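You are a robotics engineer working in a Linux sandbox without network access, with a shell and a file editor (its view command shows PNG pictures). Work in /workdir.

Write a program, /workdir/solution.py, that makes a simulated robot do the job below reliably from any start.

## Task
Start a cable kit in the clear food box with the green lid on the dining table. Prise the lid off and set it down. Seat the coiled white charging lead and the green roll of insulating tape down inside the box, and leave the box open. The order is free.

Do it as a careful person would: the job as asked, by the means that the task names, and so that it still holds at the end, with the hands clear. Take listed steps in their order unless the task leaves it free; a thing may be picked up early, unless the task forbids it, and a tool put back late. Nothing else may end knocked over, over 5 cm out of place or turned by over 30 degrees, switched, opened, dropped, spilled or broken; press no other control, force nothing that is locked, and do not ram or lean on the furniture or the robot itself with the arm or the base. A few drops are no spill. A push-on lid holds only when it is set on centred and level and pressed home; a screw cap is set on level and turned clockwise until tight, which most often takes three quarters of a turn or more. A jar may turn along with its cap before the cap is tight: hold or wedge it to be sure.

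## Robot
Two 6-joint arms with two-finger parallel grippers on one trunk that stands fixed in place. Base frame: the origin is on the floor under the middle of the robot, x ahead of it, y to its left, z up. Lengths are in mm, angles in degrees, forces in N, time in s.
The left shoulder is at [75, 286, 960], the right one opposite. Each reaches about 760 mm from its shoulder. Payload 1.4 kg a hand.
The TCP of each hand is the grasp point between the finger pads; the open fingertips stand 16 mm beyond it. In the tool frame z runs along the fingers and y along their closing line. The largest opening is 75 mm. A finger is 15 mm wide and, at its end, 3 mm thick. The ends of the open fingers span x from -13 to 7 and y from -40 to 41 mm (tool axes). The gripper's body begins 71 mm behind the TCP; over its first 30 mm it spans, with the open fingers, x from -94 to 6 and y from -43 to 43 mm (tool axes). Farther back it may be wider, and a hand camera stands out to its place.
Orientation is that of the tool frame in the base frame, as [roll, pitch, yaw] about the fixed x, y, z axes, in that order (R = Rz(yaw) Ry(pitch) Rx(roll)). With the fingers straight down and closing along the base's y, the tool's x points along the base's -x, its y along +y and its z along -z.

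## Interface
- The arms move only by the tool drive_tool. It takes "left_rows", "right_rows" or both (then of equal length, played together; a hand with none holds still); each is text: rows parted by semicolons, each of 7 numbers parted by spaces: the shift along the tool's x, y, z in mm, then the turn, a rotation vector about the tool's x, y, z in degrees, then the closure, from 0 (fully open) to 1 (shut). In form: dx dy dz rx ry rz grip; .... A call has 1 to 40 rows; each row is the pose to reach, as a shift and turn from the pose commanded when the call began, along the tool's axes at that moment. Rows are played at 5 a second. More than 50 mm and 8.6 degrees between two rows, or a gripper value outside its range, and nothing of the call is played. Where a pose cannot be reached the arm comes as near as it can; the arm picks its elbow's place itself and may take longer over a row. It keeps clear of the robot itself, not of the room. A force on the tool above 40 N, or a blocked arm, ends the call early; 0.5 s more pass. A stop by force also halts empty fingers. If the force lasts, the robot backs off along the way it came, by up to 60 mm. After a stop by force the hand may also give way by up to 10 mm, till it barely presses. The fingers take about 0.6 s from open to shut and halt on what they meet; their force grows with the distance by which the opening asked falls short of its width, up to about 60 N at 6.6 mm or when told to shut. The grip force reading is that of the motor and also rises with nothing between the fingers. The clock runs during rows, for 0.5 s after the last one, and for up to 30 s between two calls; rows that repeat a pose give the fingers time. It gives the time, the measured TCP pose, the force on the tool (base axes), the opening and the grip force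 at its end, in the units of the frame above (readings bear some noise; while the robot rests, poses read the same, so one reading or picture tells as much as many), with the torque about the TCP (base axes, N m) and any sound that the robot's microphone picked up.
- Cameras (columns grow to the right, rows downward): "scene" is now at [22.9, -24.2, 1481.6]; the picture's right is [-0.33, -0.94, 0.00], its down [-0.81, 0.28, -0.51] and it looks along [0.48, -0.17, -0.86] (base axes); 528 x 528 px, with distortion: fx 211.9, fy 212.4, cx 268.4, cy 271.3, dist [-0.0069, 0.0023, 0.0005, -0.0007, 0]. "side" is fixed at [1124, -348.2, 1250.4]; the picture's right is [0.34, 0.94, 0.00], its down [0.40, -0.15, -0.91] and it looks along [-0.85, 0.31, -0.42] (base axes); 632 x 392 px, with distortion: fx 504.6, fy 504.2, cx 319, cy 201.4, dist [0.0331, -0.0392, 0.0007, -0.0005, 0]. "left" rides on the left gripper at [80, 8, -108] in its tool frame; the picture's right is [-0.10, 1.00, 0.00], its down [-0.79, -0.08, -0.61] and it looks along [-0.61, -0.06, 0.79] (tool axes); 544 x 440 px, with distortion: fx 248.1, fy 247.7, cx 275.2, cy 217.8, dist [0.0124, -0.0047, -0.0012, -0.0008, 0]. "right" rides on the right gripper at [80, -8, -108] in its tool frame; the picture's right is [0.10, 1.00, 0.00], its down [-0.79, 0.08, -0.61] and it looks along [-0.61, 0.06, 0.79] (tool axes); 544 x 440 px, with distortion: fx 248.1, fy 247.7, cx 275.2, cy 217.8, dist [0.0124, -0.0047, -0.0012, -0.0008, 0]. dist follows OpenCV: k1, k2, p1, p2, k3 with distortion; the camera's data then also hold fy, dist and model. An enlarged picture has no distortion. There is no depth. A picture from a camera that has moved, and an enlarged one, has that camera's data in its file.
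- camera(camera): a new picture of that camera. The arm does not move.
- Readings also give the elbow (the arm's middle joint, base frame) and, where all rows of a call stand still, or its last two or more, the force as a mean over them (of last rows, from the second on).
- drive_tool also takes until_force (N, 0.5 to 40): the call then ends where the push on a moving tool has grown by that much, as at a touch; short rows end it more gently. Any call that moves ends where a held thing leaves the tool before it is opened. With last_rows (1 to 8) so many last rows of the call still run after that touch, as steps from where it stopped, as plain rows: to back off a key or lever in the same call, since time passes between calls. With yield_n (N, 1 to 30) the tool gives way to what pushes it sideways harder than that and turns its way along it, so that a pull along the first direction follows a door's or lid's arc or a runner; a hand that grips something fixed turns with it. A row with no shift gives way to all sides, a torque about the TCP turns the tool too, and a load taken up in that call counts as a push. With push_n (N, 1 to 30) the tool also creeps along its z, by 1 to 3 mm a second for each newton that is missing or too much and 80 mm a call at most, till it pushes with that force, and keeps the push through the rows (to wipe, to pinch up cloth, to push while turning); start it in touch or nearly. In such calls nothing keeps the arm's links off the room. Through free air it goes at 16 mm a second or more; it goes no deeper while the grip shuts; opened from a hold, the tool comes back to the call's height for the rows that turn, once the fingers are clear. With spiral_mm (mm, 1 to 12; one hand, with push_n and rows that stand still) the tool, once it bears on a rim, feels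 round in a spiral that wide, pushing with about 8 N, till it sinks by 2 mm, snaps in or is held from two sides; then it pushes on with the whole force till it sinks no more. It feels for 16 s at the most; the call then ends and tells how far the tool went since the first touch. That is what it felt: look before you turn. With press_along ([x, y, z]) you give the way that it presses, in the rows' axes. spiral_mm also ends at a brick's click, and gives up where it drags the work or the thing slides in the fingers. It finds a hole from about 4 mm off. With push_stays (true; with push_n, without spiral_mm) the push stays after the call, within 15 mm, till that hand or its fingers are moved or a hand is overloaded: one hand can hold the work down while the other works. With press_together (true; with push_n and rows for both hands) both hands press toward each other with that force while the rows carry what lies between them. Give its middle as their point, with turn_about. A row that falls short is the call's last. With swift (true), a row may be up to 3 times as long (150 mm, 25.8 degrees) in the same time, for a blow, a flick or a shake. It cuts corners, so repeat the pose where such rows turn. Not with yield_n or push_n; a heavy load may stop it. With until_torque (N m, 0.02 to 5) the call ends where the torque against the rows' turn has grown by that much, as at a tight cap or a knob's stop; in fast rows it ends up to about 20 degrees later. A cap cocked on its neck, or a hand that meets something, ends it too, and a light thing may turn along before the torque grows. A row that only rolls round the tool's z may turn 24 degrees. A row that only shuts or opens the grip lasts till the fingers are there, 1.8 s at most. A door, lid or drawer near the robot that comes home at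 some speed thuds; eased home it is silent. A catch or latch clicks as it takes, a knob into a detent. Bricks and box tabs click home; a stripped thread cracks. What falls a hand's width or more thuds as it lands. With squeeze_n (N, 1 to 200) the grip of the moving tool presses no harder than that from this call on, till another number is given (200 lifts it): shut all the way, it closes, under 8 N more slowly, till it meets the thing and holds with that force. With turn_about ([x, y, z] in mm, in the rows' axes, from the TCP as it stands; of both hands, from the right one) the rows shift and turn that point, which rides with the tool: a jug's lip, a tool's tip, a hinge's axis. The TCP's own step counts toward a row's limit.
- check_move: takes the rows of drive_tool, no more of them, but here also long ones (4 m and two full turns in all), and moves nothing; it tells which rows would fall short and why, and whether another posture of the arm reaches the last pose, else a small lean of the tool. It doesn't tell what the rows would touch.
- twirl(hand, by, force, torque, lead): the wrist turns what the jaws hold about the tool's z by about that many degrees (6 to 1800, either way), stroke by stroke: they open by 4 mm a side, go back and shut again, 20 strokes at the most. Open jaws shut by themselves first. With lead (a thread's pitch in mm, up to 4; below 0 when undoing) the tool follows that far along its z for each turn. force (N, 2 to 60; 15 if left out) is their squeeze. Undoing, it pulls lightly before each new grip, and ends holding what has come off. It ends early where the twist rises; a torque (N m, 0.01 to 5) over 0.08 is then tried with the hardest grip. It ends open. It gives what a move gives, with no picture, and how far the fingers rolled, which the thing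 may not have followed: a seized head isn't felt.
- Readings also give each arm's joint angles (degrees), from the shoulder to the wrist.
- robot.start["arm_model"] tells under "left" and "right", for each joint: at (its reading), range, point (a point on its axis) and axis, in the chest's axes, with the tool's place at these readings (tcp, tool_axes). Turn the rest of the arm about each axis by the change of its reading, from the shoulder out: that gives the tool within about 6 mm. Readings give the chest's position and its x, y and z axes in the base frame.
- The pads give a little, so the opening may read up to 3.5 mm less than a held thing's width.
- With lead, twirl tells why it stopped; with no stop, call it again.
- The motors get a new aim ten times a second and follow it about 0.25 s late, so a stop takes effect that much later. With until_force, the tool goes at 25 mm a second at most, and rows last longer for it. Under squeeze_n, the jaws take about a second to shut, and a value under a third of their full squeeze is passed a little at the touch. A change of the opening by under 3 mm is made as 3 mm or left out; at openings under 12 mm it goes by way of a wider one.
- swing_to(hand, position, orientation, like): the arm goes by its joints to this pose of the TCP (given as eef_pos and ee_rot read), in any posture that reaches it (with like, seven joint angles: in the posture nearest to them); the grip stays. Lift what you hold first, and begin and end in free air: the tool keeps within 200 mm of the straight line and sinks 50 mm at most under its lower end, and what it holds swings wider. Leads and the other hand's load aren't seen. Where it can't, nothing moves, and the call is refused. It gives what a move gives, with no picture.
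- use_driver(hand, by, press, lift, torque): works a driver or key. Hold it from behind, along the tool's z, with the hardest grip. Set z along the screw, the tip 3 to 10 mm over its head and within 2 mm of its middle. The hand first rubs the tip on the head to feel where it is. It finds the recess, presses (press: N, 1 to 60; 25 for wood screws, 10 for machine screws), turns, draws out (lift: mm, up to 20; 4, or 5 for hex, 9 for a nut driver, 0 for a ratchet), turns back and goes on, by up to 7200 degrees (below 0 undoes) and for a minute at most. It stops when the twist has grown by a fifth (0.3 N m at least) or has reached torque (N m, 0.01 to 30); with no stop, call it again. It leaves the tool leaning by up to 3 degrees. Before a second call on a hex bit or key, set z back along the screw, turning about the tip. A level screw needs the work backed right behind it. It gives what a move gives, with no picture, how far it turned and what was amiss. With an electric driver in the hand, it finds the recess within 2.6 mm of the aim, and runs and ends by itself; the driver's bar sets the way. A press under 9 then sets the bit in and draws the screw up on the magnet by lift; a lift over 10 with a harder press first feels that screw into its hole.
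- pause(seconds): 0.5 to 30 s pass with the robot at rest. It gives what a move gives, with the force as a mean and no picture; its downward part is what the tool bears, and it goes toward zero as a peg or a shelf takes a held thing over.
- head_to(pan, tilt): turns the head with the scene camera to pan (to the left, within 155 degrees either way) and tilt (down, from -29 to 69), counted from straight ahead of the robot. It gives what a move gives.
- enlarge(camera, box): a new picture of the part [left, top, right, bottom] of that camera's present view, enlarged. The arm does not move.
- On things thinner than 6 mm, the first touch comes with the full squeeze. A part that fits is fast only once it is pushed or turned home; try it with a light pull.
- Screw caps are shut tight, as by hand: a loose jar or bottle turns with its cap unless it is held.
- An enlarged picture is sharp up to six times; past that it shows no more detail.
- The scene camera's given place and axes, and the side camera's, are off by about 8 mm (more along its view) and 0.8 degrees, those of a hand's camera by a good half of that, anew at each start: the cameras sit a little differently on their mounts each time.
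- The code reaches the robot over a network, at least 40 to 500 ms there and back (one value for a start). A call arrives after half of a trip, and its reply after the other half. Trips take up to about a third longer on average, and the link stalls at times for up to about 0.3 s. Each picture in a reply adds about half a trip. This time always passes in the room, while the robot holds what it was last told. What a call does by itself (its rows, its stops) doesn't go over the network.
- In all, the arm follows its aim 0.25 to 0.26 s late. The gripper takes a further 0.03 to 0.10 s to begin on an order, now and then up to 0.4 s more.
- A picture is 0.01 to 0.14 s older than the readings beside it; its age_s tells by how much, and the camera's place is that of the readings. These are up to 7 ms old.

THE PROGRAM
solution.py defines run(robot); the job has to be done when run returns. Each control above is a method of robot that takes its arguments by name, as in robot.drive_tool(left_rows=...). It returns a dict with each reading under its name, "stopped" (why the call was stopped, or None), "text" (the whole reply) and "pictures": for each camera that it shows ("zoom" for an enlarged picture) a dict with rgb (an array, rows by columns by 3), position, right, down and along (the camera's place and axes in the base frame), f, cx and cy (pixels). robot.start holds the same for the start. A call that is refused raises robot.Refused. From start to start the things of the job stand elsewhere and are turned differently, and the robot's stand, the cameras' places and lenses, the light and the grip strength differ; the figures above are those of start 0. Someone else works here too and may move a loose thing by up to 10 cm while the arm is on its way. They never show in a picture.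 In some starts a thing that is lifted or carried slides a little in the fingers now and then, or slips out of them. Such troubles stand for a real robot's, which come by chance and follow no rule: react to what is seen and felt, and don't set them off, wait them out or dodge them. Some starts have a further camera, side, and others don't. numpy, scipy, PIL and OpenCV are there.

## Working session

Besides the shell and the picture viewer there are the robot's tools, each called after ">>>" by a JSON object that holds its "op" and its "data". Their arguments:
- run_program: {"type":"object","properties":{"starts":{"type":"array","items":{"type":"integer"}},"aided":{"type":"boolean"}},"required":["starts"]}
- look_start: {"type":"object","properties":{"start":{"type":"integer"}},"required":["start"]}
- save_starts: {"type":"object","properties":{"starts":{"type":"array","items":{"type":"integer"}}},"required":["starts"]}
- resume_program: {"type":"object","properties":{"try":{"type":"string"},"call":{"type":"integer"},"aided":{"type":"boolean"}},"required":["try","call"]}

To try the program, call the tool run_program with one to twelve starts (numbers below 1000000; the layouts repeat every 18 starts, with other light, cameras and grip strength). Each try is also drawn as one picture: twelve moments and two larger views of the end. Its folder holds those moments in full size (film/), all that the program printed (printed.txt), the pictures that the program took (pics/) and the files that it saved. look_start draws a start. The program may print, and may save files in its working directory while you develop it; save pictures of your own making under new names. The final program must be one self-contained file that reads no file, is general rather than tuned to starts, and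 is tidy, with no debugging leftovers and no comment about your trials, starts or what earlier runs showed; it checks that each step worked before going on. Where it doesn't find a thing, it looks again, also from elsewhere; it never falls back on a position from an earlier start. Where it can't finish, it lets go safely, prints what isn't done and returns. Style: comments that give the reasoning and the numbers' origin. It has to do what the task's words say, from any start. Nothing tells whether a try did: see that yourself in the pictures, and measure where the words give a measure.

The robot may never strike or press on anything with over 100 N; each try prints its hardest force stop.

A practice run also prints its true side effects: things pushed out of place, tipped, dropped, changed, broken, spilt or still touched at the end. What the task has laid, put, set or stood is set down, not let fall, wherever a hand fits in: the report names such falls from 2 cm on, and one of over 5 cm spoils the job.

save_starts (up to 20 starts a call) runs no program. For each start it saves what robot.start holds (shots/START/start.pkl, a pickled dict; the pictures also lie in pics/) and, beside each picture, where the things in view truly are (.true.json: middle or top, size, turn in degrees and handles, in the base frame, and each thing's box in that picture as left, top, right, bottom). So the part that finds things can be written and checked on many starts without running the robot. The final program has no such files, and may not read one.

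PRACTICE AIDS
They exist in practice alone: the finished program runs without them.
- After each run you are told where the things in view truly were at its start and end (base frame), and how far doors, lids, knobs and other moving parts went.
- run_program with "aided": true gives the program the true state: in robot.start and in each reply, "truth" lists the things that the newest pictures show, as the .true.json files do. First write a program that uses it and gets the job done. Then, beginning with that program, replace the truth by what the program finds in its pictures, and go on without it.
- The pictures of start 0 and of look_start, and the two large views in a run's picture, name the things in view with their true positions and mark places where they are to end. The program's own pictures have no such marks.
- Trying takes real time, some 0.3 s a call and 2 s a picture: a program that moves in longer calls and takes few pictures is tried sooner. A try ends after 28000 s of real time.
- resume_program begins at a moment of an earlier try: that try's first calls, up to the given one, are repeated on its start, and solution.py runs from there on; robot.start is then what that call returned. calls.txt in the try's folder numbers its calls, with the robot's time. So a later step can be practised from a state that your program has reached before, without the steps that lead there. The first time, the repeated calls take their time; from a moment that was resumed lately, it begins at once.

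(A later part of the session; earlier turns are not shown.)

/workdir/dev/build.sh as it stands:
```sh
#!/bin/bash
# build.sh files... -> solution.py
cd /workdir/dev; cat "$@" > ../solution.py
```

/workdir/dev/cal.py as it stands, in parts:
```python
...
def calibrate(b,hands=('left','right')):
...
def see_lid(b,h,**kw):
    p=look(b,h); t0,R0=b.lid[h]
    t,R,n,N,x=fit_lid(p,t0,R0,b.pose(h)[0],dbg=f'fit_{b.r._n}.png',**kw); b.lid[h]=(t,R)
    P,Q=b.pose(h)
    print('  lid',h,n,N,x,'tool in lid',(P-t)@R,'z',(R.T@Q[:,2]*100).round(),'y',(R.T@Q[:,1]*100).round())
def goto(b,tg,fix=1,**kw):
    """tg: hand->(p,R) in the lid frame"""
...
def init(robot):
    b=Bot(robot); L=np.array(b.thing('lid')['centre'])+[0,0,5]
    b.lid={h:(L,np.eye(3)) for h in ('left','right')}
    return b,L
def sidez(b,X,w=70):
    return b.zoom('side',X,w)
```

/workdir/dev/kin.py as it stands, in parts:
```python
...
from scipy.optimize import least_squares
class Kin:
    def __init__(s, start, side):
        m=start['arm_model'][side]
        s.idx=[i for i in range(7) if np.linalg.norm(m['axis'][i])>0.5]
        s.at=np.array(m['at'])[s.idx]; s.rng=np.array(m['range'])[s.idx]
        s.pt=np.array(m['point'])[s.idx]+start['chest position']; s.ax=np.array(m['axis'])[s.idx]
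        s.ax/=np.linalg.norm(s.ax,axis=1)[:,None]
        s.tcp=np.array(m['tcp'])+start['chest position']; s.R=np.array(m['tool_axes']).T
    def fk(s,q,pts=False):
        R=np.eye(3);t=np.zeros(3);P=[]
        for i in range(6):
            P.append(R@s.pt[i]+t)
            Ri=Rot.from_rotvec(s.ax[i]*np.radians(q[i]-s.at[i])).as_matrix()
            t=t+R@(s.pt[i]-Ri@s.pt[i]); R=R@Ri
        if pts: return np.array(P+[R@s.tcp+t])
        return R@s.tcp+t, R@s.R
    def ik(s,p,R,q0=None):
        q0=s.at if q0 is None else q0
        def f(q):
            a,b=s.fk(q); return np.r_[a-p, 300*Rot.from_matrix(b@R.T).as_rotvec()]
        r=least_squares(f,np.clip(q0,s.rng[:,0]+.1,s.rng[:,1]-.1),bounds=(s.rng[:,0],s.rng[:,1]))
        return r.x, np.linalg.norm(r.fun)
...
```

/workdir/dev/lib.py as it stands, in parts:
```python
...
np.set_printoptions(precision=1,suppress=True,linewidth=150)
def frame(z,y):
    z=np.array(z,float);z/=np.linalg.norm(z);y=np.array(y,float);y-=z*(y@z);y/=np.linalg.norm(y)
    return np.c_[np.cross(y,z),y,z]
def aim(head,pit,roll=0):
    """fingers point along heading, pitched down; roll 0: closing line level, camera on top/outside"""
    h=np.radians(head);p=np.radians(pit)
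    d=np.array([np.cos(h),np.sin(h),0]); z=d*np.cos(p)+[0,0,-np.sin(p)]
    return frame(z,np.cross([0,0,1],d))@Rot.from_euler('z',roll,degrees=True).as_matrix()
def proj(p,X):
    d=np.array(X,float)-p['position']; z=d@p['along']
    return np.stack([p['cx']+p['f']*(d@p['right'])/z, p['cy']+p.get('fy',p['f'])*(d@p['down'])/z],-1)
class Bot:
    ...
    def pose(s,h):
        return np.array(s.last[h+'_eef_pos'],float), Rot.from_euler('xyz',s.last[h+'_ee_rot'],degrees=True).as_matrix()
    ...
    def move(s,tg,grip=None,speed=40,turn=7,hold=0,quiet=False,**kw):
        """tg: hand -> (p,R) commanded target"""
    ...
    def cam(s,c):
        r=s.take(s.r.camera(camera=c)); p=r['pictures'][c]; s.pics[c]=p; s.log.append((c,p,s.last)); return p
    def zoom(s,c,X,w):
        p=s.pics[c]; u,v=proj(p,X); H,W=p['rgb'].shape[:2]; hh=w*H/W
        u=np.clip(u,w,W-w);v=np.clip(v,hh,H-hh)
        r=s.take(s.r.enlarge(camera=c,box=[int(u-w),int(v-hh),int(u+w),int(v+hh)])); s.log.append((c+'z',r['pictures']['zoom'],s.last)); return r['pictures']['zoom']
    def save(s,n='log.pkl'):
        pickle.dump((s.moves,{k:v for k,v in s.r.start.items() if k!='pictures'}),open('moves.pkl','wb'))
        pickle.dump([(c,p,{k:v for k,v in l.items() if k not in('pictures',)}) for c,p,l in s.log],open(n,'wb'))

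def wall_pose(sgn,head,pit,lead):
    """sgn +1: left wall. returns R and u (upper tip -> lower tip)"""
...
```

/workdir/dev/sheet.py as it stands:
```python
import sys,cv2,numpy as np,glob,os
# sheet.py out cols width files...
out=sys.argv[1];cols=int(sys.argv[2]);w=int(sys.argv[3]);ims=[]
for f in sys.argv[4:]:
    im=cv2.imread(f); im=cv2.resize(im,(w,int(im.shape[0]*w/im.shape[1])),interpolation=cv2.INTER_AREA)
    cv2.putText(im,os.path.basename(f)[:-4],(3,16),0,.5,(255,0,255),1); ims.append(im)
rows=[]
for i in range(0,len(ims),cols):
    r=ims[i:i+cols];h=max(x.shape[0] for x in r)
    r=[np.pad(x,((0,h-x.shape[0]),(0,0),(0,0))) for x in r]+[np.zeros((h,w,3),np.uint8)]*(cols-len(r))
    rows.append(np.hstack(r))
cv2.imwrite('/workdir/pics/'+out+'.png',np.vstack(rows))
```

```bash
cd /workdir/runs/008_start1; cut -c1-170 printed.txt | head -32;  python3 ../../dev/sheet.py s 3 440 $(ls -v fit_*.png | tail -2) $(ls pics/*zoom.png | tail -4)
```

```text
mount left [-4.3  0.   3.5] [ 0.7  0.5 -1.2  0.5  0.5 -1. ]
mount right [4.5 4.3 0.8] [-0.4  0.3  0.8  0.5 -0.4 -0.8]
[-0.5 -0.1 -0.8] [-0.8  0.1 -0.6] [[-0.6 -0.5  0.6]
 [-0.6 -0.1 -0.8]
 [ 0.5 -0.8 -0.2]] [[-0.5  0.8  0.4]
 [ 0.5 -0.1  0.8]
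 [ 0.7  0.6 -0.4]]
[7] l at [488.9 150.  915.9] err [-0.8  0.3  2.9] F [1.3, -0.5, 3.2] gap 10.0 0.2   box [530, 0, 795] y0 t0 | lid [530, 0, 828] y0 t0
[7] r at [ 490.8 -149.5  918.4] err [0.7 0.6 5.4] F [-4.3, 0.7, 1.3] gap 40.0 0.0   box [530, 0, 795] y0 t0 | lid [530, 0, 828] y0 t0
  lid left 174 187 [ 5.  -1.3 -1.7 -0.2  0.8 -0.2] tool in lid [-46.1 151.3  84.5] z [ 51. -58. -64.] y [ 32.  82. -48.]
  lid right 166 232 [ 4.2  2.1  3.8  1.3 -0.8 -1.2] tool in lid [ -43.5 -151.7   81.7] z [ 48.  58. -66.] y [-33.  82.  47.]
[11] l at [523.5 101.7 837.3] err [2.2 1.4 5.4] F [0.5, 1.3, 2.8] gap 10.0 0.2   box [530, 0, 795] y0 t0 | lid [530, 0, 828] y0 t0
[11] r at [528.9 -99.1 838.5] err [ 3.7 -0.8  4.9] F [0.6, -0.7, 1.6] gap 40.0 0.0   box [530, 0, 795] y0 t0 | lid [530, 0, 828] y0 t0
  lid left 181 181 [-0.2  0.4 -0.7  0.1 -0.2 -0.7] tool in lid [-10.1 103.    6.9] z [ 61. -76. -24.] y [-51. -15. -85.]
  lid right 245 250 [-6.8 -0.5 -1.7 -1.   0.4  0.3] tool in lid [  -0.8 -101.8    1.8] z [ 40.  84. -36.] y [ 77. -10.  62.]
[15] l at [523.7  88.4 814.4] err [1.4 2.2 5.8] F [-3.4, 0.9, 4.5] gap 10.0 0.0   box [530, 0, 795] y0 t0 | lid [530, 0, 828] y0 t0
[15] r at [532.7 -87.9 835.8] err [18.  -7.6 49.5] F [-7.2, -6.9, 14.6] gap 39.6 0.2   box [530, 0, 795] y0 t0 | lid [530, 0, 828] y0 t0
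  lid left 169 169 [ 1.  -1.  -1.4 -0.2 -0.2  0.4] tool in lid [-10.4  90.7 -14.6] z [ 59. -77. -24.] y [-52. -14. -84.]
  lid right 255 340 [-1.1  2.  -3.3 -0.   0.  -0.2] tool in lid [  4.  -92.5   2.4] z [ 41.  85. -32.] y [ 73. -10.  67.]
[19] l at [524.1  82.7 814.4] err [2.9 3.5 8.6] F [-2.5, 1.4, 3.7] gap 10.0 0.0   box [530, 0, 795] y0 t0 | lid [530, 0, 828] y0 t0
[19] r at [532.4 -80.4 835.4] err [20.9 -4.1 56.4] F [-10.3, -7.2, 20.4] gap 39.2 0.0   box [530, 0, 795] y0 t0 | lid [530, 0, 828] y0 t0
  lid left 174 176 [ 0.4 -0.8 -0.6 -0.2 -0.1  0.2] tool in lid [-10.4  85.8 -14.1] z [ 60. -77. -24.] y [-51. -14. -85.]
  lid right 254 353 [-0.1 -0.2 -0.   0.   0.1  0.1] tool in lid [  3.7 -84.8   2. ] z [ 42.  85. -32.] y [ 73. -10.  68.]
[22] l at [525.9  77.8 814.3] err [4.7 8.6 8.5] F [-3.5, 3.0, 4.8] gap 10.0 0.1   box [532, -1, 795] y0 t0 | lid [532, -1, 829] y0 t0
[22] r at [535.6 -79.3 836.4] err [ 24.1 -13.   57.4] F [-9.9, -9.6, 18.4] gap 39.2 0.0   box [532, -1, 795] y0 t0 | lid [532, -1, 829] y0 t0
[23] l at [532.2  76.3 813.7] err [11.  17.1  7.9] F [-3.3, 6.4, 5.1] gap 10.0 0.0   box [537, -2, 798] y-2 t4 | lid [538, 0, 832] y-2 t4
[23] r at [538.5 -78.2 836.8] err [ 27.  -21.9  57.8] F [-10.4, -12.4, 19.8] gap 39.2 0.1   box [537, -2, 798] y-2 t4 | lid [538, 0, 832] y-2 t4
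[24] l at [524.4  50.1 814.8] err [3.2 0.9 9. ] F [-1.7, 1.0, 3.3] gap 10.0 0.2   box [627, 24, 795] y45 t0 | lid [627, 24, 828] y45 t0
[24] r at [540.6 -58.8 836.6] err [ 29.1 -12.5  57.6] F [-6.0, -7.5, 15.8] gap 39.2 0.0   box [627, 24, 795] y45 t0 | lid [627, 24, 828] y45 t0
[25] l at [522.7  41.1 815. ] err [1.5 1.9 9.2] F [-2.7, 1.5, 3.5] gap 10.0 0.0   box [627, 24, 795] y45 t0 | lid [627, 24, 828] y45 t0
[25] r at [540.7 -48.  836.8] err [ 29.2 -11.7  57.8] F [-4.8, -8.4, 15.4] gap 39.2 0.1   box [627, 24, 795] y45 t0 | lid [627, 24, 828] y45 t0
[26] l at [522.8  32.2 814.7] err [1.6 3.  8.9] F [-2.0, 2.2, 4.7] gap 10.0 0.1   box [627, 24, 795] y45 t0 | lid [627, 24, 828] y45 t0
```

View /workdir/pics/s.png

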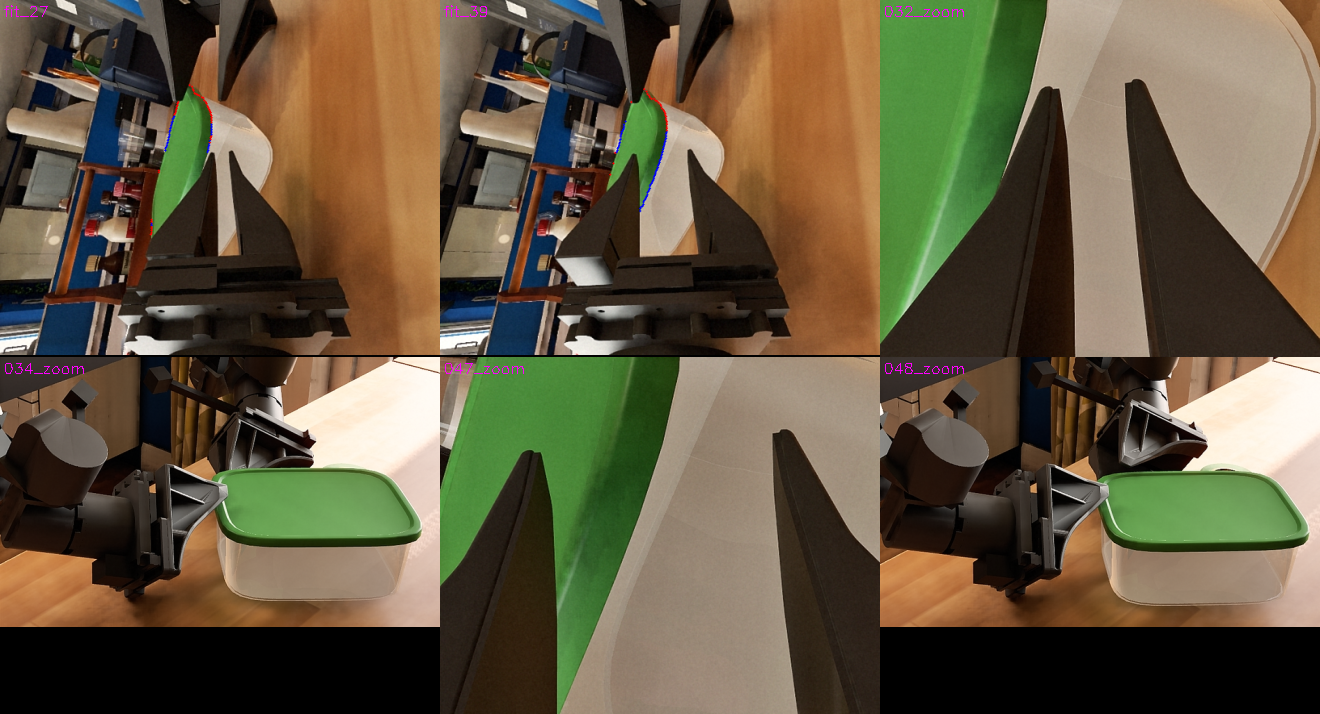

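```bash
cd /workdir/dev; cat >> kin.py <<'E'
def jac(k,q):
    R=np.eye(3);t=np.zeros(3);P=[];A=[]
    for i in range(6):
        P.append(R@k.pt[i]+t);A.append(R@k.ax[i])
        Ri=Rot.from_rotvec(k.ax[i]*np.radians(q[i]-k.at[i])).as_matrix()
        t=t+R@(k.pt[i]-Ri@k.pt[i]); R=R@Ri
    p=R@k.tcp+t; P=np.array(P);A=np.array(A)
    return np.r_[np.cross(A,p-P).T,A.T]
E
cat > stiff.py <<'E'
from kin import *
import sys
np.set_printoptions(precision=2,suppress=True,linewidth=170)
D=[]
for run in sys.argv[1:]:
    moves,st=pickle.load(open(f'../runs/{run}/moves.pkl','rb'))
    K={h:Kin(st,h) for h in ('left','right')}
    for h,p,R,r in moves:
        k=K[h]; q=np.array(r[h+'_joint angles'])[k.idx]; qc,e=k.ik(p,R,q)
        pm,Rm=k.fk(q); fe=pm-r[h+'_eef_pos']
        J=jac(k,q); F=np.array(r.get(h+'_mean force',r[h+'_wrist_force'])); T=np.array(r[h+'_torque'])
        tau=J[:3].T@F/1000+J[3:].T@T
        D.append(np.r_[q-qc,tau,fe])
D=np.array(D)
print('fk err',np.abs(D[:,12:]).max(0))
for j in range(6):
    a=np.polyfit(D[:,j],D[:,6+j],1); print(j,'kp Nm/rad',(a[0]*57.3).round(1),'off',a[1].round(2),'res',np.std(np.polyval(a,D[:,j])-D[:,6+j]).round(3),'dq range',D[:,j].min().round(2),D[:,j].max().round(2))
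print(D[[2,3,4,5,6,7,16,17,18,19],:12])
E
python3 stiff.py 008_start1
```

```text
fk err [0.51 0.55 0.68]
0 kp Nm/rad 79.6 off 0.25 res 0.293 dq range -3.55 0.28
1 kp Nm/rad 78.4 off -0.0 res 0.37 dq range -5.03 -0.05
2 kp Nm/rad 65.3 off -0.32 res 0.455 dq range -0.9 0.62
3 kp Nm/rad 6.7 off -0.28 res 0.35 dq range -5.62 0.88
4 kp Nm/rad 12.7 off -0.28 res 0.21 dq range -3.35 1.03
5 kp Nm/rad 9.8 off 0.04 res 0.117 dq range -0.73 0.93
[[ 0.07 -0.62  0.25  0.14  0.58  0.19 -0.05 -1.29 -1.35 -0.48 -0.09  0.15]
 [ 0.28 -0.69 -0.23  0.33  0.67  0.39  0.89 -0.32  0.84  0.71 -0.45  0.16]
 [-0.28 -0.76 -0.11  0.88 -0.46 -0.32 -0.53 -0.92 -0.79 -0.3   0.11  0.09]
 [-0.26 -0.44 -0.49  0.57  0.3  -0.64 -0.39 -1.2  -0.32 -0.32 -0.43 -0.1 ]
 [-0.28 -0.84 -0.22  0.79 -0.24 -0.57 -0.62 -1.28 -0.74 -0.4  -0.04  0.13]
 [-0.01 -0.66 -0.2   0.28  0.63 -0.35 -0.46 -0.77 -0.53 -0.2   0.01  0.08]
 [-1.2  -1.01  0.38 -0.65 -0.24 -0.49 -1.24 -1.67 -0.13 -0.57 -0.26  0.09]
 [-2.39 -4.85 -0.8  -3.8  -3.08  0.51 -3.15 -6.7  -0.83 -0.92 -0.96  0.17]
 [-2.01 -1.13  0.53 -0.7   1.03 -0.38 -2.35 -1.84  0.16 -0.57  0.    0.07]
 [-3.55 -5.03 -0.59 -3.39 -3.35  0.57 -4.69 -7.09 -0.94 -0.98 -0.8   0.25]]
```

```bash
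cd /workdir/dev; cat > e6.py <<'E'
def run(robot):
    b,L=init(robot)
    calibrate(b,('right',))
    h='right'; R=aim(45,40); d=np.array([1,1,0])/2**.5
    tip=R@[0,0,16]; M=np.array([-59.5,-36,-38])
    goto(b,{h:(M-tip-d*70+[0,0,110],aim(45,60))},fix=0,grip={h:0},squeeze_n=200); see_lid(b,h)
    goto(b,{h:(M-tip-d*50+[0,0,20],R)}); see_lid(b,h)
    goto(b,{h:(M-tip-d*15,R)},speed=10); see_lid(b,h)
    goto(b,{h:(M-tip,R)},speed=5); see_lid(b,h)
    b.zoom(h,b.pose(h)[0],120)
    for g in (70,66,62,58,54):
        b.move({h:b.cmd[h]},grip={h:1-g/75},hold=4)
    b.cam(h); sidez(b,L+[-40,-30,-20],110)
    b.save()
E
./build.sh lib.py vis.py cal.py e6.py
```

```text
(no output)
```

>>> {"op": "run_program", "data": {"starts": [1], "aided": true}}

```text
start 1: the program ran to its end; ended at 31 s after 22 calls; force stops 0; side effects: none; picture: runs/009_start1/film.png
truly, at the start (base frame, mm): food box middle [530.0, 0.0, 795.0], turned 0.0 degrees; coiled charging lead middle [589.0, -289.0, 771.0], turned 52.0 degrees; food box top [530.0, 0.0, 764.0], turned 0.0 degrees; insulating tape middle [563.0, 191.0, 769.0], turned -39.0 degrees; lid middle [530.0, 0.0, 828.0], turned 0.0 degrees
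truly, at the end (base frame, mm): food box middle [557.0, 9.0, 795.0], turned -1.0 degrees; coiled charging lead middle [589.0, -289.0, 771.0], turned 52.0 degrees; food box top [557.0, 9.0, 764.0], turned -1.0 degrees; insulating tape middle [563.0, 191.0, 769.0], turned -39.0 degrees; lid middle [557.0, 9.0, 828.0], turned -1.0 degrees; salt mill middle [853.0, -94.0, 810.0], turned -90.0 degrees; salt mill top middle [853.0, -94.0, 881.0], turned to 0.0 degrees (shut 0.0, open 360.0); mill tray middle [898.0, -88.0, 767.0], turned -82.0 degrees; chilli sauce bottle middle [902.0, 18.0, 829.0], turned -30.0 degrees; lid middle [903.0, 18.0, 886.0], turned -30.0 degrees
truly, parts that move: salt mill top turns from 0 (shut) to 360 (open) degrees: 0 at the start, 0 to 0 on the way, 0 at the end
mount right [4.6 4.3 0.8] [-0.6  0.7  1.   0.8 -0.4 -1.5]
[5] r at [415.1 -93.2 920. ] err [2.7 1.1 4.7] F [2.7, 2.3, 2.2] gap 74.8 0.2   box [530, 0, 795] y0 t0 | lid [530, 0, 828] y0 t0
  lid right 139 164 [ 2.7  5.   3.   1.5 -1.  -1.5] tool in lid [-117.5  -98.3   84.2] z [ 34.  34. -88.] y [-72.  69.  -1.]
[8] r at [431.1 -73.1 828.8] err [2.9 1.3 4.6] F [0.7, 1.5, 1.9] gap 74.8 0.2   box [530, 0, 795] y0 t0 | lid [530, 0, 828] y0 t0
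  lid right 100 112 [ 2.6 -2.9  3.3  0.3  0.3 -1.1] tool in lid [-106.4  -77.6  -11.2] z [ 53.  55. -64.] y [-72.  69.  -0.]
[11] r at [459.7 -51.  812.4] err [-2.1 -1.2  2.6] F [-6.5, -3.7, 2.0] gap 74.8 0.2   box [539, 4, 795] y-2 t0 | lid [539, 4, 828] y-2 t0
  lid right 45 76 [ 0.7  0.6 -2.3  4.6 -2.8 -0. ] tool in lid [-79.5 -55.2 -26.3] z [ 51.  48. -71.] y [-70.  71.  -3.]
[14] r at [472.1 -39.9 814.1] err [0.9 2.1 5.7] F [-1.3, 0.1, 2.3] gap 74.8 0.0   box [551, 9, 795] y-4 t0 | lid [551, 9, 828] y-4 t0
  lid right 24 86 [ 0.6  0.9 -1.2  4.8 -3.   0.1] tool in lid [-68.  -44.1 -25.2] z [ 51.  49. -71.] y [-71.  70.  -3.]
[17] r at [471.9 -40.  814.1] err [0.7 2.  5.7] F [-0.2, -0.2, 0.9] gap 69.6 0.2   box [553, 9, 795] y-3 t0 | lid [553, 9, 828] y-3 t0
[18] r at [471.7 -39.9 814. ] err [0.5 2.1 5.6] F [-1.3, 0.5, 1.4] gap 65.6 0.1   box [553, 9, 795] y-2 t0 | lid [553, 9, 828] y-2 t0
[19] r at [472.3 -39.6 813.8] err [1.1 2.4 5.4] F [-0.1, -0.1, 2.4] gap 61.6 0.0   box [555, 8, 795] y-1 t0 | lid [555, 8, 828] y-1 t0
[20] r at [471.9 -39.7 813.6] err [0.7 2.3 5.2] F [-1.1, 0.5, 2.6] gap 57.6 0.0   box [556, 8, 795] y-1 t0 | lid [556, 8, 828] y-1 t0
[21] r at [472.1 -40.  813.4] err [0.9 2.  5. ] F [-1.2, -0.6, 1.7] gap 53.6 0.0   box [557, 9, 795] y-1 t0 | lid [557, 9, 828] y-1 t0
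```

```bash
cd /workdir/runs/009_start1;  python3 ../../dev/sheet.py s 3 440 $(ls -v fit_*.png | tail -1) $(ls pics/*zoom.png | tail -2)
```

```text
(no output)
```

View /workdir/pics/s.png

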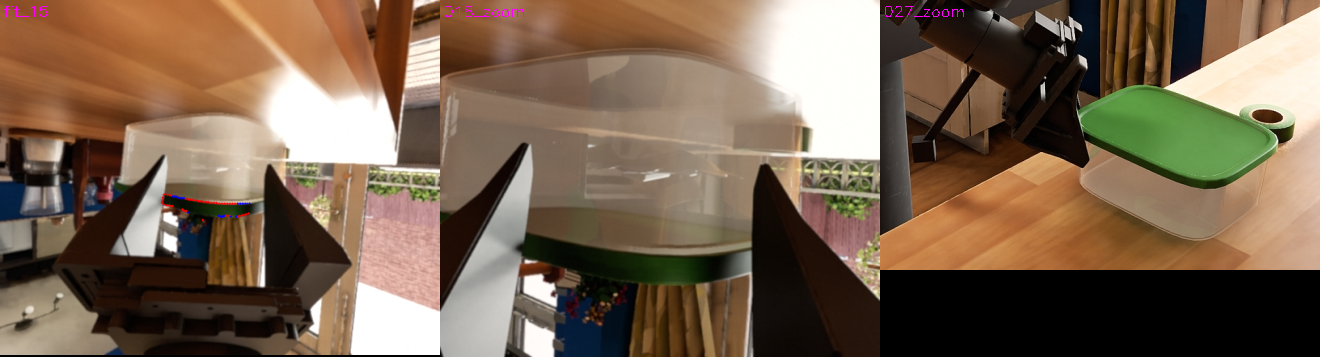

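```bash
cd /workdir/dev; cat > e7.py <<'E'
def run(robot):
    b,L=init(robot)
    c=b.pics['scene']['position']
    b.move({'right':([330,-400,1020],None)})
    h='left'; P=np.array([520,60,900.]); v=(P+[-20,0,10]-c); v/=np.linalg.norm(v)
    z=np.array([.7,-.7,0]); z-=v*(z@v)
    b.move({h:(P,aim(-45,40))},grip={h:1},squeeze_n=5)
    print(frame(z,v))
    b.move({h:(P+[0,0,30],aim(-45,40))})
    z=np.array([.45,-.85,0.]); z=z-v*(z@v)
    for R in (aim(-60,12,-80),aim(-70,45,0)):
        b.move({h:(P,R)},hold=2)
        b.cam('scene'); b.zoom('scene',P-R[:,2]*60-R[:,0]*10,44); b.zoom('side',P-R[:,2]*60,90)
    b.save()
E
./build.sh lib.py vis.py cal.py e7.py
cat > fing.py <<'E'
exec(open('lib.py').read()); exec(open('vis.py').read())
log=pickle.load(open(sys.argv[1],'rb')) if 0 else None
import sys
log=pickle.load(open(f'../runs/{sys.argv[1]}/log.pkl','rb'))
ims=[]
for c,p,l in log:
    if not c.endswith('z'): continue
    P=np.array(l['left_eef_pos']);R=Rot.from_euler('xyz',l['left_ee_rot'],degrees=True).as_matrix()
    v=(P-p['position']);v/=np.linalg.norm(v); vt=R.T@v; print(c,vt*100)
    res=.4; a=np.arange(-130,110,res); z=np.arange(-170,40,res); Z,A=np.meshgrid(z,a)
    X=np.dstack([A,0*A,Z]) if abs(vt[1])>abs(vt[0]) else np.dstack([0*A,A,Z])
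    uv=proj(p,P+X@R.T).astype(np.float32); im=cv2.remap(p['rgb'],uv[...,0],uv[...,1],cv2.INTER_LINEAR)[...,::-1]
    im=(255*(im/255)**.6).astype(np.uint8).copy()
    for k in range(-160,41,20): im[::4,int((k+170)/res)-1]=(0,255,255) if k==0 else (255,255,0)
    for k in range(-120,101,20): im[int((k+130)/res),::4]=(0,255,255) if k==0 else (255,255,0)
    ims.append(im)
cv2.imwrite('../pics/s.png',np.hstack([ims[int(i)] for i in sys.argv[2:]]))
E
```

```text
(no output)
```

>>> {"op": "run_program", "data": {"starts": [8], "aided": true}}

```text
start 8: the program ran to its end; ended at 14 s after 11 calls; force stops 0; side effects: none; picture: runs/010_start8/film.png
truly, at the start (base frame, mm): food box middle [480.0, -50.0, 795.0], turned 0.0 degrees; coiled charging lead middle [591.0, -207.0, 771.0], turned -133.0 degrees; insulating tape middle [492.0, 139.0, 769.0], turned -121.0 degrees; lid middle [480.0, -50.0, 828.0], turned 0.0 degrees
truly, at the end (base frame, mm): food box middle [480.0, -50.0, 795.0], turned 0.0 degrees; coiled charging lead middle [591.0, -207.0, 771.0], turned -133.0 degrees; insulating tape middle [492.0, 139.0, 769.0], turned -121.0 degrees; lid middle [480.0, -50.0, 828.0], turned 0.0 degrees; lid middle [852.0, 53.0, 921.0], turned -40.0 degrees; mayonnaise bottle middle [852.0, 53.0, 847.0], turned -40.0 degrees; lid middle [852.0, -32.0, 886.0], turned -30.0 degrees; chilli sauce bottle middle [852.0, -32.0, 829.0], turned -30.0 degrees; salt mill top middle [803.0, -144.0, 881.0], turned to 0.0 degrees (shut 0.0, open 360.0); salt mill middle [803.0, -144.0, 810.0], turned -90.0 degrees; condiment caddy middle [878.0, 55.0, 867.0], turned -87.0 degrees; lid middle [896.0, 131.0, 911.0], turned -60.0 degrees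; relish bottle middle [896.0, 131.0, 842.0], turned -60.0 degrees; lid middle [908.0, -14.0, 911.0], turned -50.0 degrees; vinegar bottle middle [908.0, -14.0, 842.0], turned -50.0 degrees; mill tray middle [848.0, -138.0, 767.0], turned -82.0 degrees
truly, parts that move: salt mill top turns from 0 (shut) to 360 (open) degrees: 0 at the start, 0 to 0 on the way, 0 at the end
[2] r at [ 328.4 -400.1 1020.5] err [-1.6 -0.1  0.5] F [-5.6, 2.6, -4.2] gap 75.0 0.0   box [480, -50, 795] y0 t0 | lid [480, -50, 828] y0 t0
[3] l at [518.2  59.6 902.8] err [-1.8 -0.4  2.8] F [0.9, 0.0, 0.4] gap 33.1 0.1   box [480, -50, 795] y0 t0 | lid [480, -50, 828] y0 t0
[[-0.6  0.7  0.5]
 [-0.6  0.1 -0.8]
 [-0.6 -0.8  0.3]]
[4] l at [517.3  60.5 917.8] err [ -2.7   0.5 -12.2] F [-0.7, -1.2, -3.7] gap 18.1 0.0   box [480, -50, 795] y0 t0 | lid [480, -50, 828] y0 t0
[5] l at [522.2  59.1 906. ] err [ 2.2 -0.9  6. ] F [2.5, -0.9, 0.6] gap 0.2 0.2   box [480, -50, 795] y0 t0 | lid [480, -50, 828] y0 t0
[9] l at [518.   61.9 890.4] err [-2.   1.9 -9.6] F [0.1, -0.2, -2.6] gap 0.2 0.0   box [480, -50, 795] y0 t0 | lid [480, -50, 828] y0 t0
```

```bash
cd /workdir/dev; python3 fing.py 010_start8 0 3
```

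```text
scenez [-47.3  77.6  41.8]
sidez [ 75.7  36.  -54.5]
scenez [40.9 65.7 63.4]
sidez [ 64.6 -76.1  -5.9]
```

View /workdir/pics/s.png

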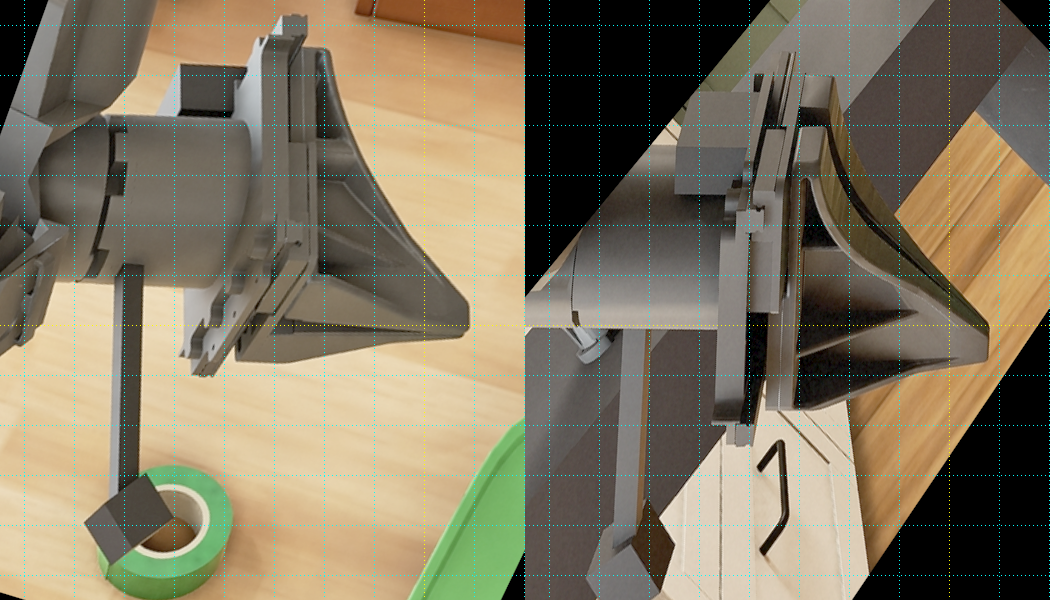

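```bash
cd /workdir/dev; python3 - <<'E'
s=open('kin.py').read()
a=s[s.index('class Kin'):s.index('def frame')]; j=s[s.index('def jac'):]
open('kin2.py','w').write(a+j+'''
KP=np.array([80,80,80,10,10,10.])
def joints(b,h): return np.array(b.last[h+'_joint angles'])[b.kin[h].idx]
def loaded(b,h,p,R,F,at):
    """command pose that makes the tool, staying at p,R, push with F at the point 'at' (offset from TCP, base axes)"""
    k=b.kin[h]; q,e=k.ik(p,R,joints(b,h)); J=jac(k,q); F=np.array(F,float)
    tau=J[:3].T@F/1000+J[3:].T@np.cross(at,F)/1000
    qc=q+np.degrees(tau/KP)
    if e>1 or (qc<k.rng[:,0]).any() or (qc>k.rng[:,1]).any(): print('LIMIT',h,e,q,qc)
    return k.fk(qc)
''')
s=open('cal.py').read()
s=s.replace("""    return b,L
""","""    st=robot.start if 'arm_model' in robot.start else pickle.load(open('/workdir/shots/0/start.pkl','rb'))
    b.kin={h:Kin(st,h) for h in ('left','right')}
    return b,L
""")
open('cal.py','w').write(s)
E
cat > e8.py <<'E'
def run(robot):
    b,L=init(robot)
    calibrate(b)
    Rl,ul=wall_pose(1,48,15,8); Rr=aim(90,42)
    gl,gr=10,66
    goto(b,{'left':([-40,150,80],aim(-50,40,-40)),'right':([-20,-120,80],aim(70,50))},fix=0,grip={'left':1-gl/75,'right':1-gr/75},squeeze_n=200); see_lid(b,'left'); see_lid(b,'right')
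    tl=Rl@[7,0,16]-ul*(gl/2+3); tr=Rr@[-20,0,1]
    def tg(y,z): return {'left':(np.array([0,y,z])-tl,Rl),'right':(np.array([-5,-y-4,z+10])-tr,Rr)}
    goto(b,tg(90,10)); see_lid(b,'left'); see_lid(b,'right')
    goto(b,tg(74,-13)); see_lid(b,'left'); see_lid(b,'right')
    goto(b,tg(66,-13)); see_lid(b,'left')
    T=tg(63,-13); ref={h:(b.lid[h][0]+b.lid[h][1]@p,b.lid[h][1]@R) for h,(p,R) in T.items()}
    low=Rl@[7,0,16]+ul*(gl/2+3)
    for N in (3,6,10,14,18):
        b.move({'left':loaded(b,'left',*ref['left'],[0,-N,0],low),'right':loaded(b,'right',*ref['right'],[0,N,-.25*N],tr)},speed=6,hold=2)
    see_lid(b,'left'); b.zoom('left',b.pose('left')[0],60); sidez(b,L+[0,0,-20],110)
    print('OPEN')
    for i in range(6):
        gl+=3.2
        b.move({'left':loaded(b,'left',ref['left'][0]-ul*(gl-10)/2,Rl if 0 else ref['left'][1],[0,-N,0],low)},grip={'left':1-gl/75},hold=3)
    see_lid(b,'left'); b.zoom('left',b.pose('left')[0],60); sidez(b,L+[0,0,-20],110)
    b.save()
E
./build.sh lib.py vis.py kin2.py cal.py e8.py
```

```text
(no output)
```

>>> {"op": "run_program", "data": {"starts": [1], "aided": true}}

```text
start 1: the program ran to its end; ended at 48 s after 36 calls; force stops 0; side effects: food box is still touched; food box/cap is still touched; picture: runs/011_start1/film.png
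truly, at the start (base frame, mm): food box middle [530.0, 0.0, 795.0], turned 0.0 degrees; coiled charging lead middle [589.0, -289.0, 771.0], turned 52.0 degrees; food box top [530.0, 0.0, 764.0], turned 0.0 degrees; insulating tape middle [563.0, 191.0, 769.0], turned -39.0 degrees; lid middle [530.0, 0.0, 828.0], turned 0.0 degrees
truly, at the end (base frame, mm): food box middle [529.0, 1.0, 796.0], turned 4.0 degrees; coiled charging lead middle [589.0, -289.0, 771.0], turned 52.0 degrees; food box top [529.0, 0.0, 765.0], turned 4.0 degrees; insulating tape middle [570.0, 191.0, 769.0], turned -41.0 degrees; lid middle [529.0, 3.0, 836.0], turned 4.0 degrees; salt mill middle [853.0, -94.0, 810.0], turned -90.0 degrees; salt mill top middle [853.0, -94.0, 881.0], turned to 0.0 degrees (shut 0.0, open 360.0); mill tray middle [898.0, -88.0, 767.0], turned -82.0 degrees; mayonnaise bottle middle [902.0, 103.0, 847.0], turned -40.0 degrees; chilli sauce bottle middle [902.0, 18.0, 829.0], turned -30.0 degrees; lid middle [903.0, 18.0, 886.0], turned -30.0 degrees; lid middle [902.0, 103.0, 921.0], turned -40.0 degrees; condiment caddy middle [928.0, 105.0, 867.0], turned -87.0 degrees; pepper mill middle [942.0, -82.0, 810.0], turned -90.0 degrees; wallet flap middle [922.0, -205.0, 780.0], turned to -0.0 degrees (shut 0.0, open 175.0); wallet middle [922.0, -205.0, 766.0], turned -86.0 degrees
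truly, parts that move: salt mill top turns from 0 (shut) to 360 (open) degrees: 0 at the start, 0 to 0 on the way, 0 at the end; pepper mill top turns from 0 (shut) to 360 (open) degrees: 0 at the start, 0 to 0 on the way, 0 at the end; wallet flap turns from 0 (shut) to 175 (open) degrees: -0 at the start, -0 to -0 on the way, -0 at the end
-72. -26.] y [-50. -13. -86.]
[21] l at [523.4  80.1 811.6] err [ 7.3 11.6 -1.8] F [1.5, 3.2, -0.1] gap 10.0 0.1   box [530, 2, 796] y2 t1 | lid [530, 3, 829] y2 t1
[21] r at [528.8 -75.9 820. ] err [  6.3 -16.5   0.1] F [-5.4, -4.3, -0.1] gap 65.6 0.2   box [530, 2, 796] y2 t1 | lid [530, 3, 829] y2 t1
[22] l at [521.7  78.3 811.8] err [12.8 19.9 -4.2] F [0.8, 6.0, 1.0] gap 10.0 0.1   box [531, 2, 796] y3 t2 | lid [531, 3, 830] y3 t2
[22] r at [531. -74. 821.] err [ 12.1 -27.6  -0.7] F [-1.9, -6.6, 1.4] gap 65.6 0.5   box [531, 2, 796] y3 t2 | lid [531, 3, 830] y3 t2
[23] l at [520.9  77.3 812.2] err [22.1 31.8 -7.3] F [-0.6, 9.3, 0.7] gap 10.0 0.0   box [531, 2, 796] y3 t1 | lid [530, 3, 830] y3 t1
[23] r at [530.7 -72.7 821. ] err [ 17.3 -43.2  -3.3] F [-4.9, -9.4, 2.0] gap 65.6 0.8   box [531, 2, 796] y3 t1 | lid [530, 3, 830] y3 t1
[24] l at [520.   76.1 812.4] err [ 31.8  43.  -10.6] F [-2.2, 13.2, 1.8] gap 10.0 0.2   box [530, 2, 796] y3 t1 | lid [530, 3, 830] y3 t1
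[24] r at [530.2 -71.2 820.7] err [ 22.9 -58.4  -6.4] F [-0.6, -13.3, 3.0] gap 65.6 0.3   box [530, 2, 796] y3 t1 | lid [530, 3, 830] y3 t1
[25] l at [519.4  74.8 812.6] err [ 42.2  53.5 -13.8] F [0.1, 16.8, 2.2] gap 10.0 0.0   box [530, 2, 796] y3 t1 | lid [530, 2, 829] y3 t1
[25] r at [530.1 -69.7 820.1] err [ 29.6 -73.1 -10. ] F [-1.1, -15.6, 2.7] gap 65.6 0.2   box [530, 2, 796] y3 t1 | lid [530, 2, 829] y3 t1
  lid left 170 172 [-6.8 -5.8  2.  -1.1 -0.2  2. ] tool in lid [ -7.   79.7 -18.9] z [ 60. -75. -27.] y [-50. -10. -86.]
OPEN
[29] l at [519.8  74.9 813.8] err [ 41.9  53.5 -13.9] F [-2.6, 16.8, 2.0] gap 12.8 0.1   box [530, 2, 796] y3 t1 | lid [530, 2, 829] y3 t1
[30] l at [520.   74.8 815.3] err [ 41.4  53.3 -13.7] F [-1.3, 17.1, 0.7] gap 16.4 0.1  ['heard:pop'] box [530, 1, 795] y4 t0 | lid [530, 3, 831] y4 t0
[31] l at [520.5  74.8 816.3] err [ 41.1  53.2 -14. ] F [-1.7, 16.1, 0.2] gap 19.2 0.0   box [530, 1, 795] y4 t0 | lid [529, 3, 832] y4 t1
[32] l at [520.9  74.9 817.5] err [ 40.8  53.3 -14.2] F [-3.0, 16.4, 1.4] gap 22.0 0.1   box [529, 1, 795] y4 t0 | lid [529, 3, 833] y4 t2
[33] l at [521.6  75.1 818.8] err [ 40.8  53.4 -14.2] F [-4.8, 16.6, 1.0] gap 25.6 0.1   box [529, 1, 795] y4 t1 | lid [529, 3, 834] y4 t3
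[34] l at [522.4  75.5 820.4] err [ 40.9  53.7 -13.9] F [-4.8, 17.6, 1.4] gap 29.2 0.1   box [529, 1, 796] y4 t1 | lid [529, 3, 836] y4 t4
  lid left 165 171 [ 0.1 -0.  12.7  5.2 -0.1  1. ] tool in lid [ -4.1  79.3 -23.8] z [ 59. -78. -19.] y [-49. -17. -86.]
```

```bash
cd /workdir/runs/011_start1; grep -E "lid (left|right)|LIMIT" printed.txt | cut -c1-130 | tail -7;  python3 ../../dev/sheet.py s 4 400 $(ls pics/*zoom.png | tail -4)
```

```text
  lid left 165 166 [-0.1 -0.5 -1.5 -0.  -0.2 -0.6] tool in lid [-10.1 105.9   5.1] z [ 65. -71. -26.] y [-50. -15. -85.]
  lid right 185 200 [ 1.7  1.6  2.7 -5.9  0.8  3.3] tool in lid [  -7.1 -108.6    4.1] z [  5.  81. -59.] y [-100.    6.   -1.]
  lid left 168 174 [ 0.5 -0.3 -0.3 -0.1 -0.1  0.1] tool in lid [-10.7  89.5 -18.6] z [ 64. -72. -26.] y [-50. -14. -85.]
  lid right 135 153 [-2.5  5.  -1.7  1.6 -0.4  1. ] tool in lid [ -2.1 -97.9 -15. ] z [  1.  72. -69.] y [-100.    2.    1.]
  lid left 184 190 [-0.4  2.6 -0.2 -0.1 -0.1  0.5] tool in lid [ -8.8  80.8 -18.1] z [ 64. -72. -26.] y [-50. -13. -86.]
  lid left 170 172 [-6.8 -5.8  2.  -1.1 -0.2  2. ] tool in lid [ -7.   79.7 -18.9] z [ 60. -75. -27.] y [-50. -10. -86.]
  lid left 165 171 [ 0.1 -0.  12.7  5.2 -0.1  1. ] tool in lid [ -4.1  79.3 -23.8] z [ 59. -78. -19.] y [-49. -17. -86.]
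```

View /workdir/pics/s.png

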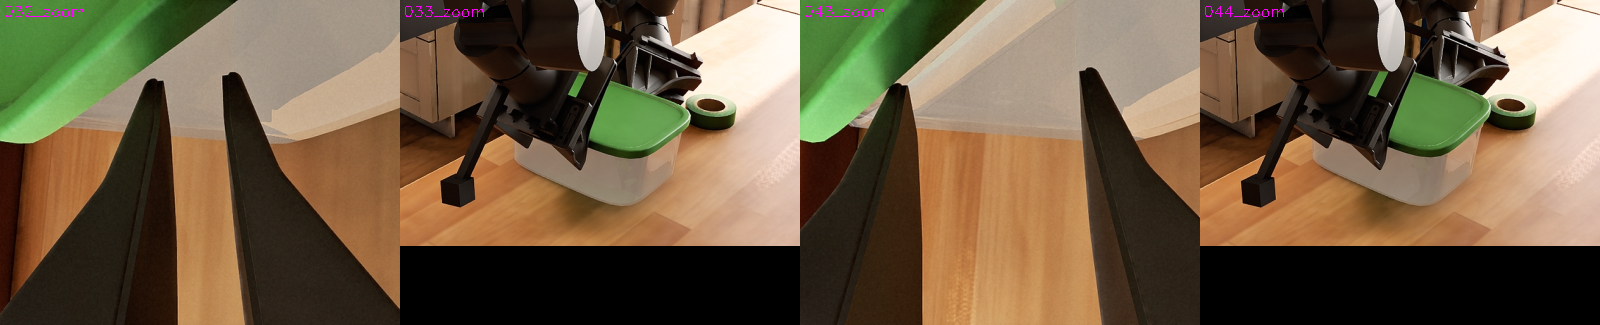

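```bash
cd /workdir/dev; cat >> cal.py <<'E'
def resumed(robot,run,mount):
    b,L=init(robot); moves,_=pickle.load(open(f'/workdir/runs/{run}/moves.pkl','rb'))
    for h in ('left','right'):
        m=min([m for m in moves if m[0]==h],key=lambda m:np.linalg.norm(np.array(m[3][h+'_eef_pos'])-b.pose(h)[0])+abs(m[3][h+'_finger_gap']-b.last[h+'_finger_gap']))
        b.cmd[h]=(m[1],m[2])
    b.mount={h:np.array(v) for h,v in zip(('left','right'),mount)}
    return b,L
E
cat > e9.py <<'E'
def run(robot):
    b,L=resumed(robot,'011_start1',([-4.3,0,3.5],[4.5,4.3,.8]))
    Rl,ul=wall_pose(1,48,15,8); Rr=aim(90,42); gl=10; tr=Rr@[-20,0,1]; low=Rl@[7,0,16]+ul*(gl/2+3)
    ref={h:b.pose(h) for h in ('left','right')}
    for N in (2,4,6,8,11,14):
        b.move({'left':loaded(b,'left',*ref['left'],[0,-N,-1],low),'right':loaded(b,'right',*ref['right'],[0,N,-.4*N-1],tr)},speed=6,hold=2,quiet=N<4)
        if N<4: continue
        print('N',N)
        for g in (14,18,22,10):
            r=b.move({'left':loaded(b,'left',ref['left'][0]-ul*(g-10)/2,ref['left'][1],[0,-N,-1],low)},grip={'left':1-g/75},hold=3)
            if 'heard' in r: return
E
./build.sh lib.py vis.py kin2.py cal.py e9.py; sed -n 16,21p ../runs/011_start1/calls.txt | tr '\n' ';'
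```

```text
16 21.5 s camera;17 22.9 s drive_tool;18 24.0 s drive_tool;19 24.3 s camera;20 26.5 s drive_tool;21 28.4 s drive_tool;
```

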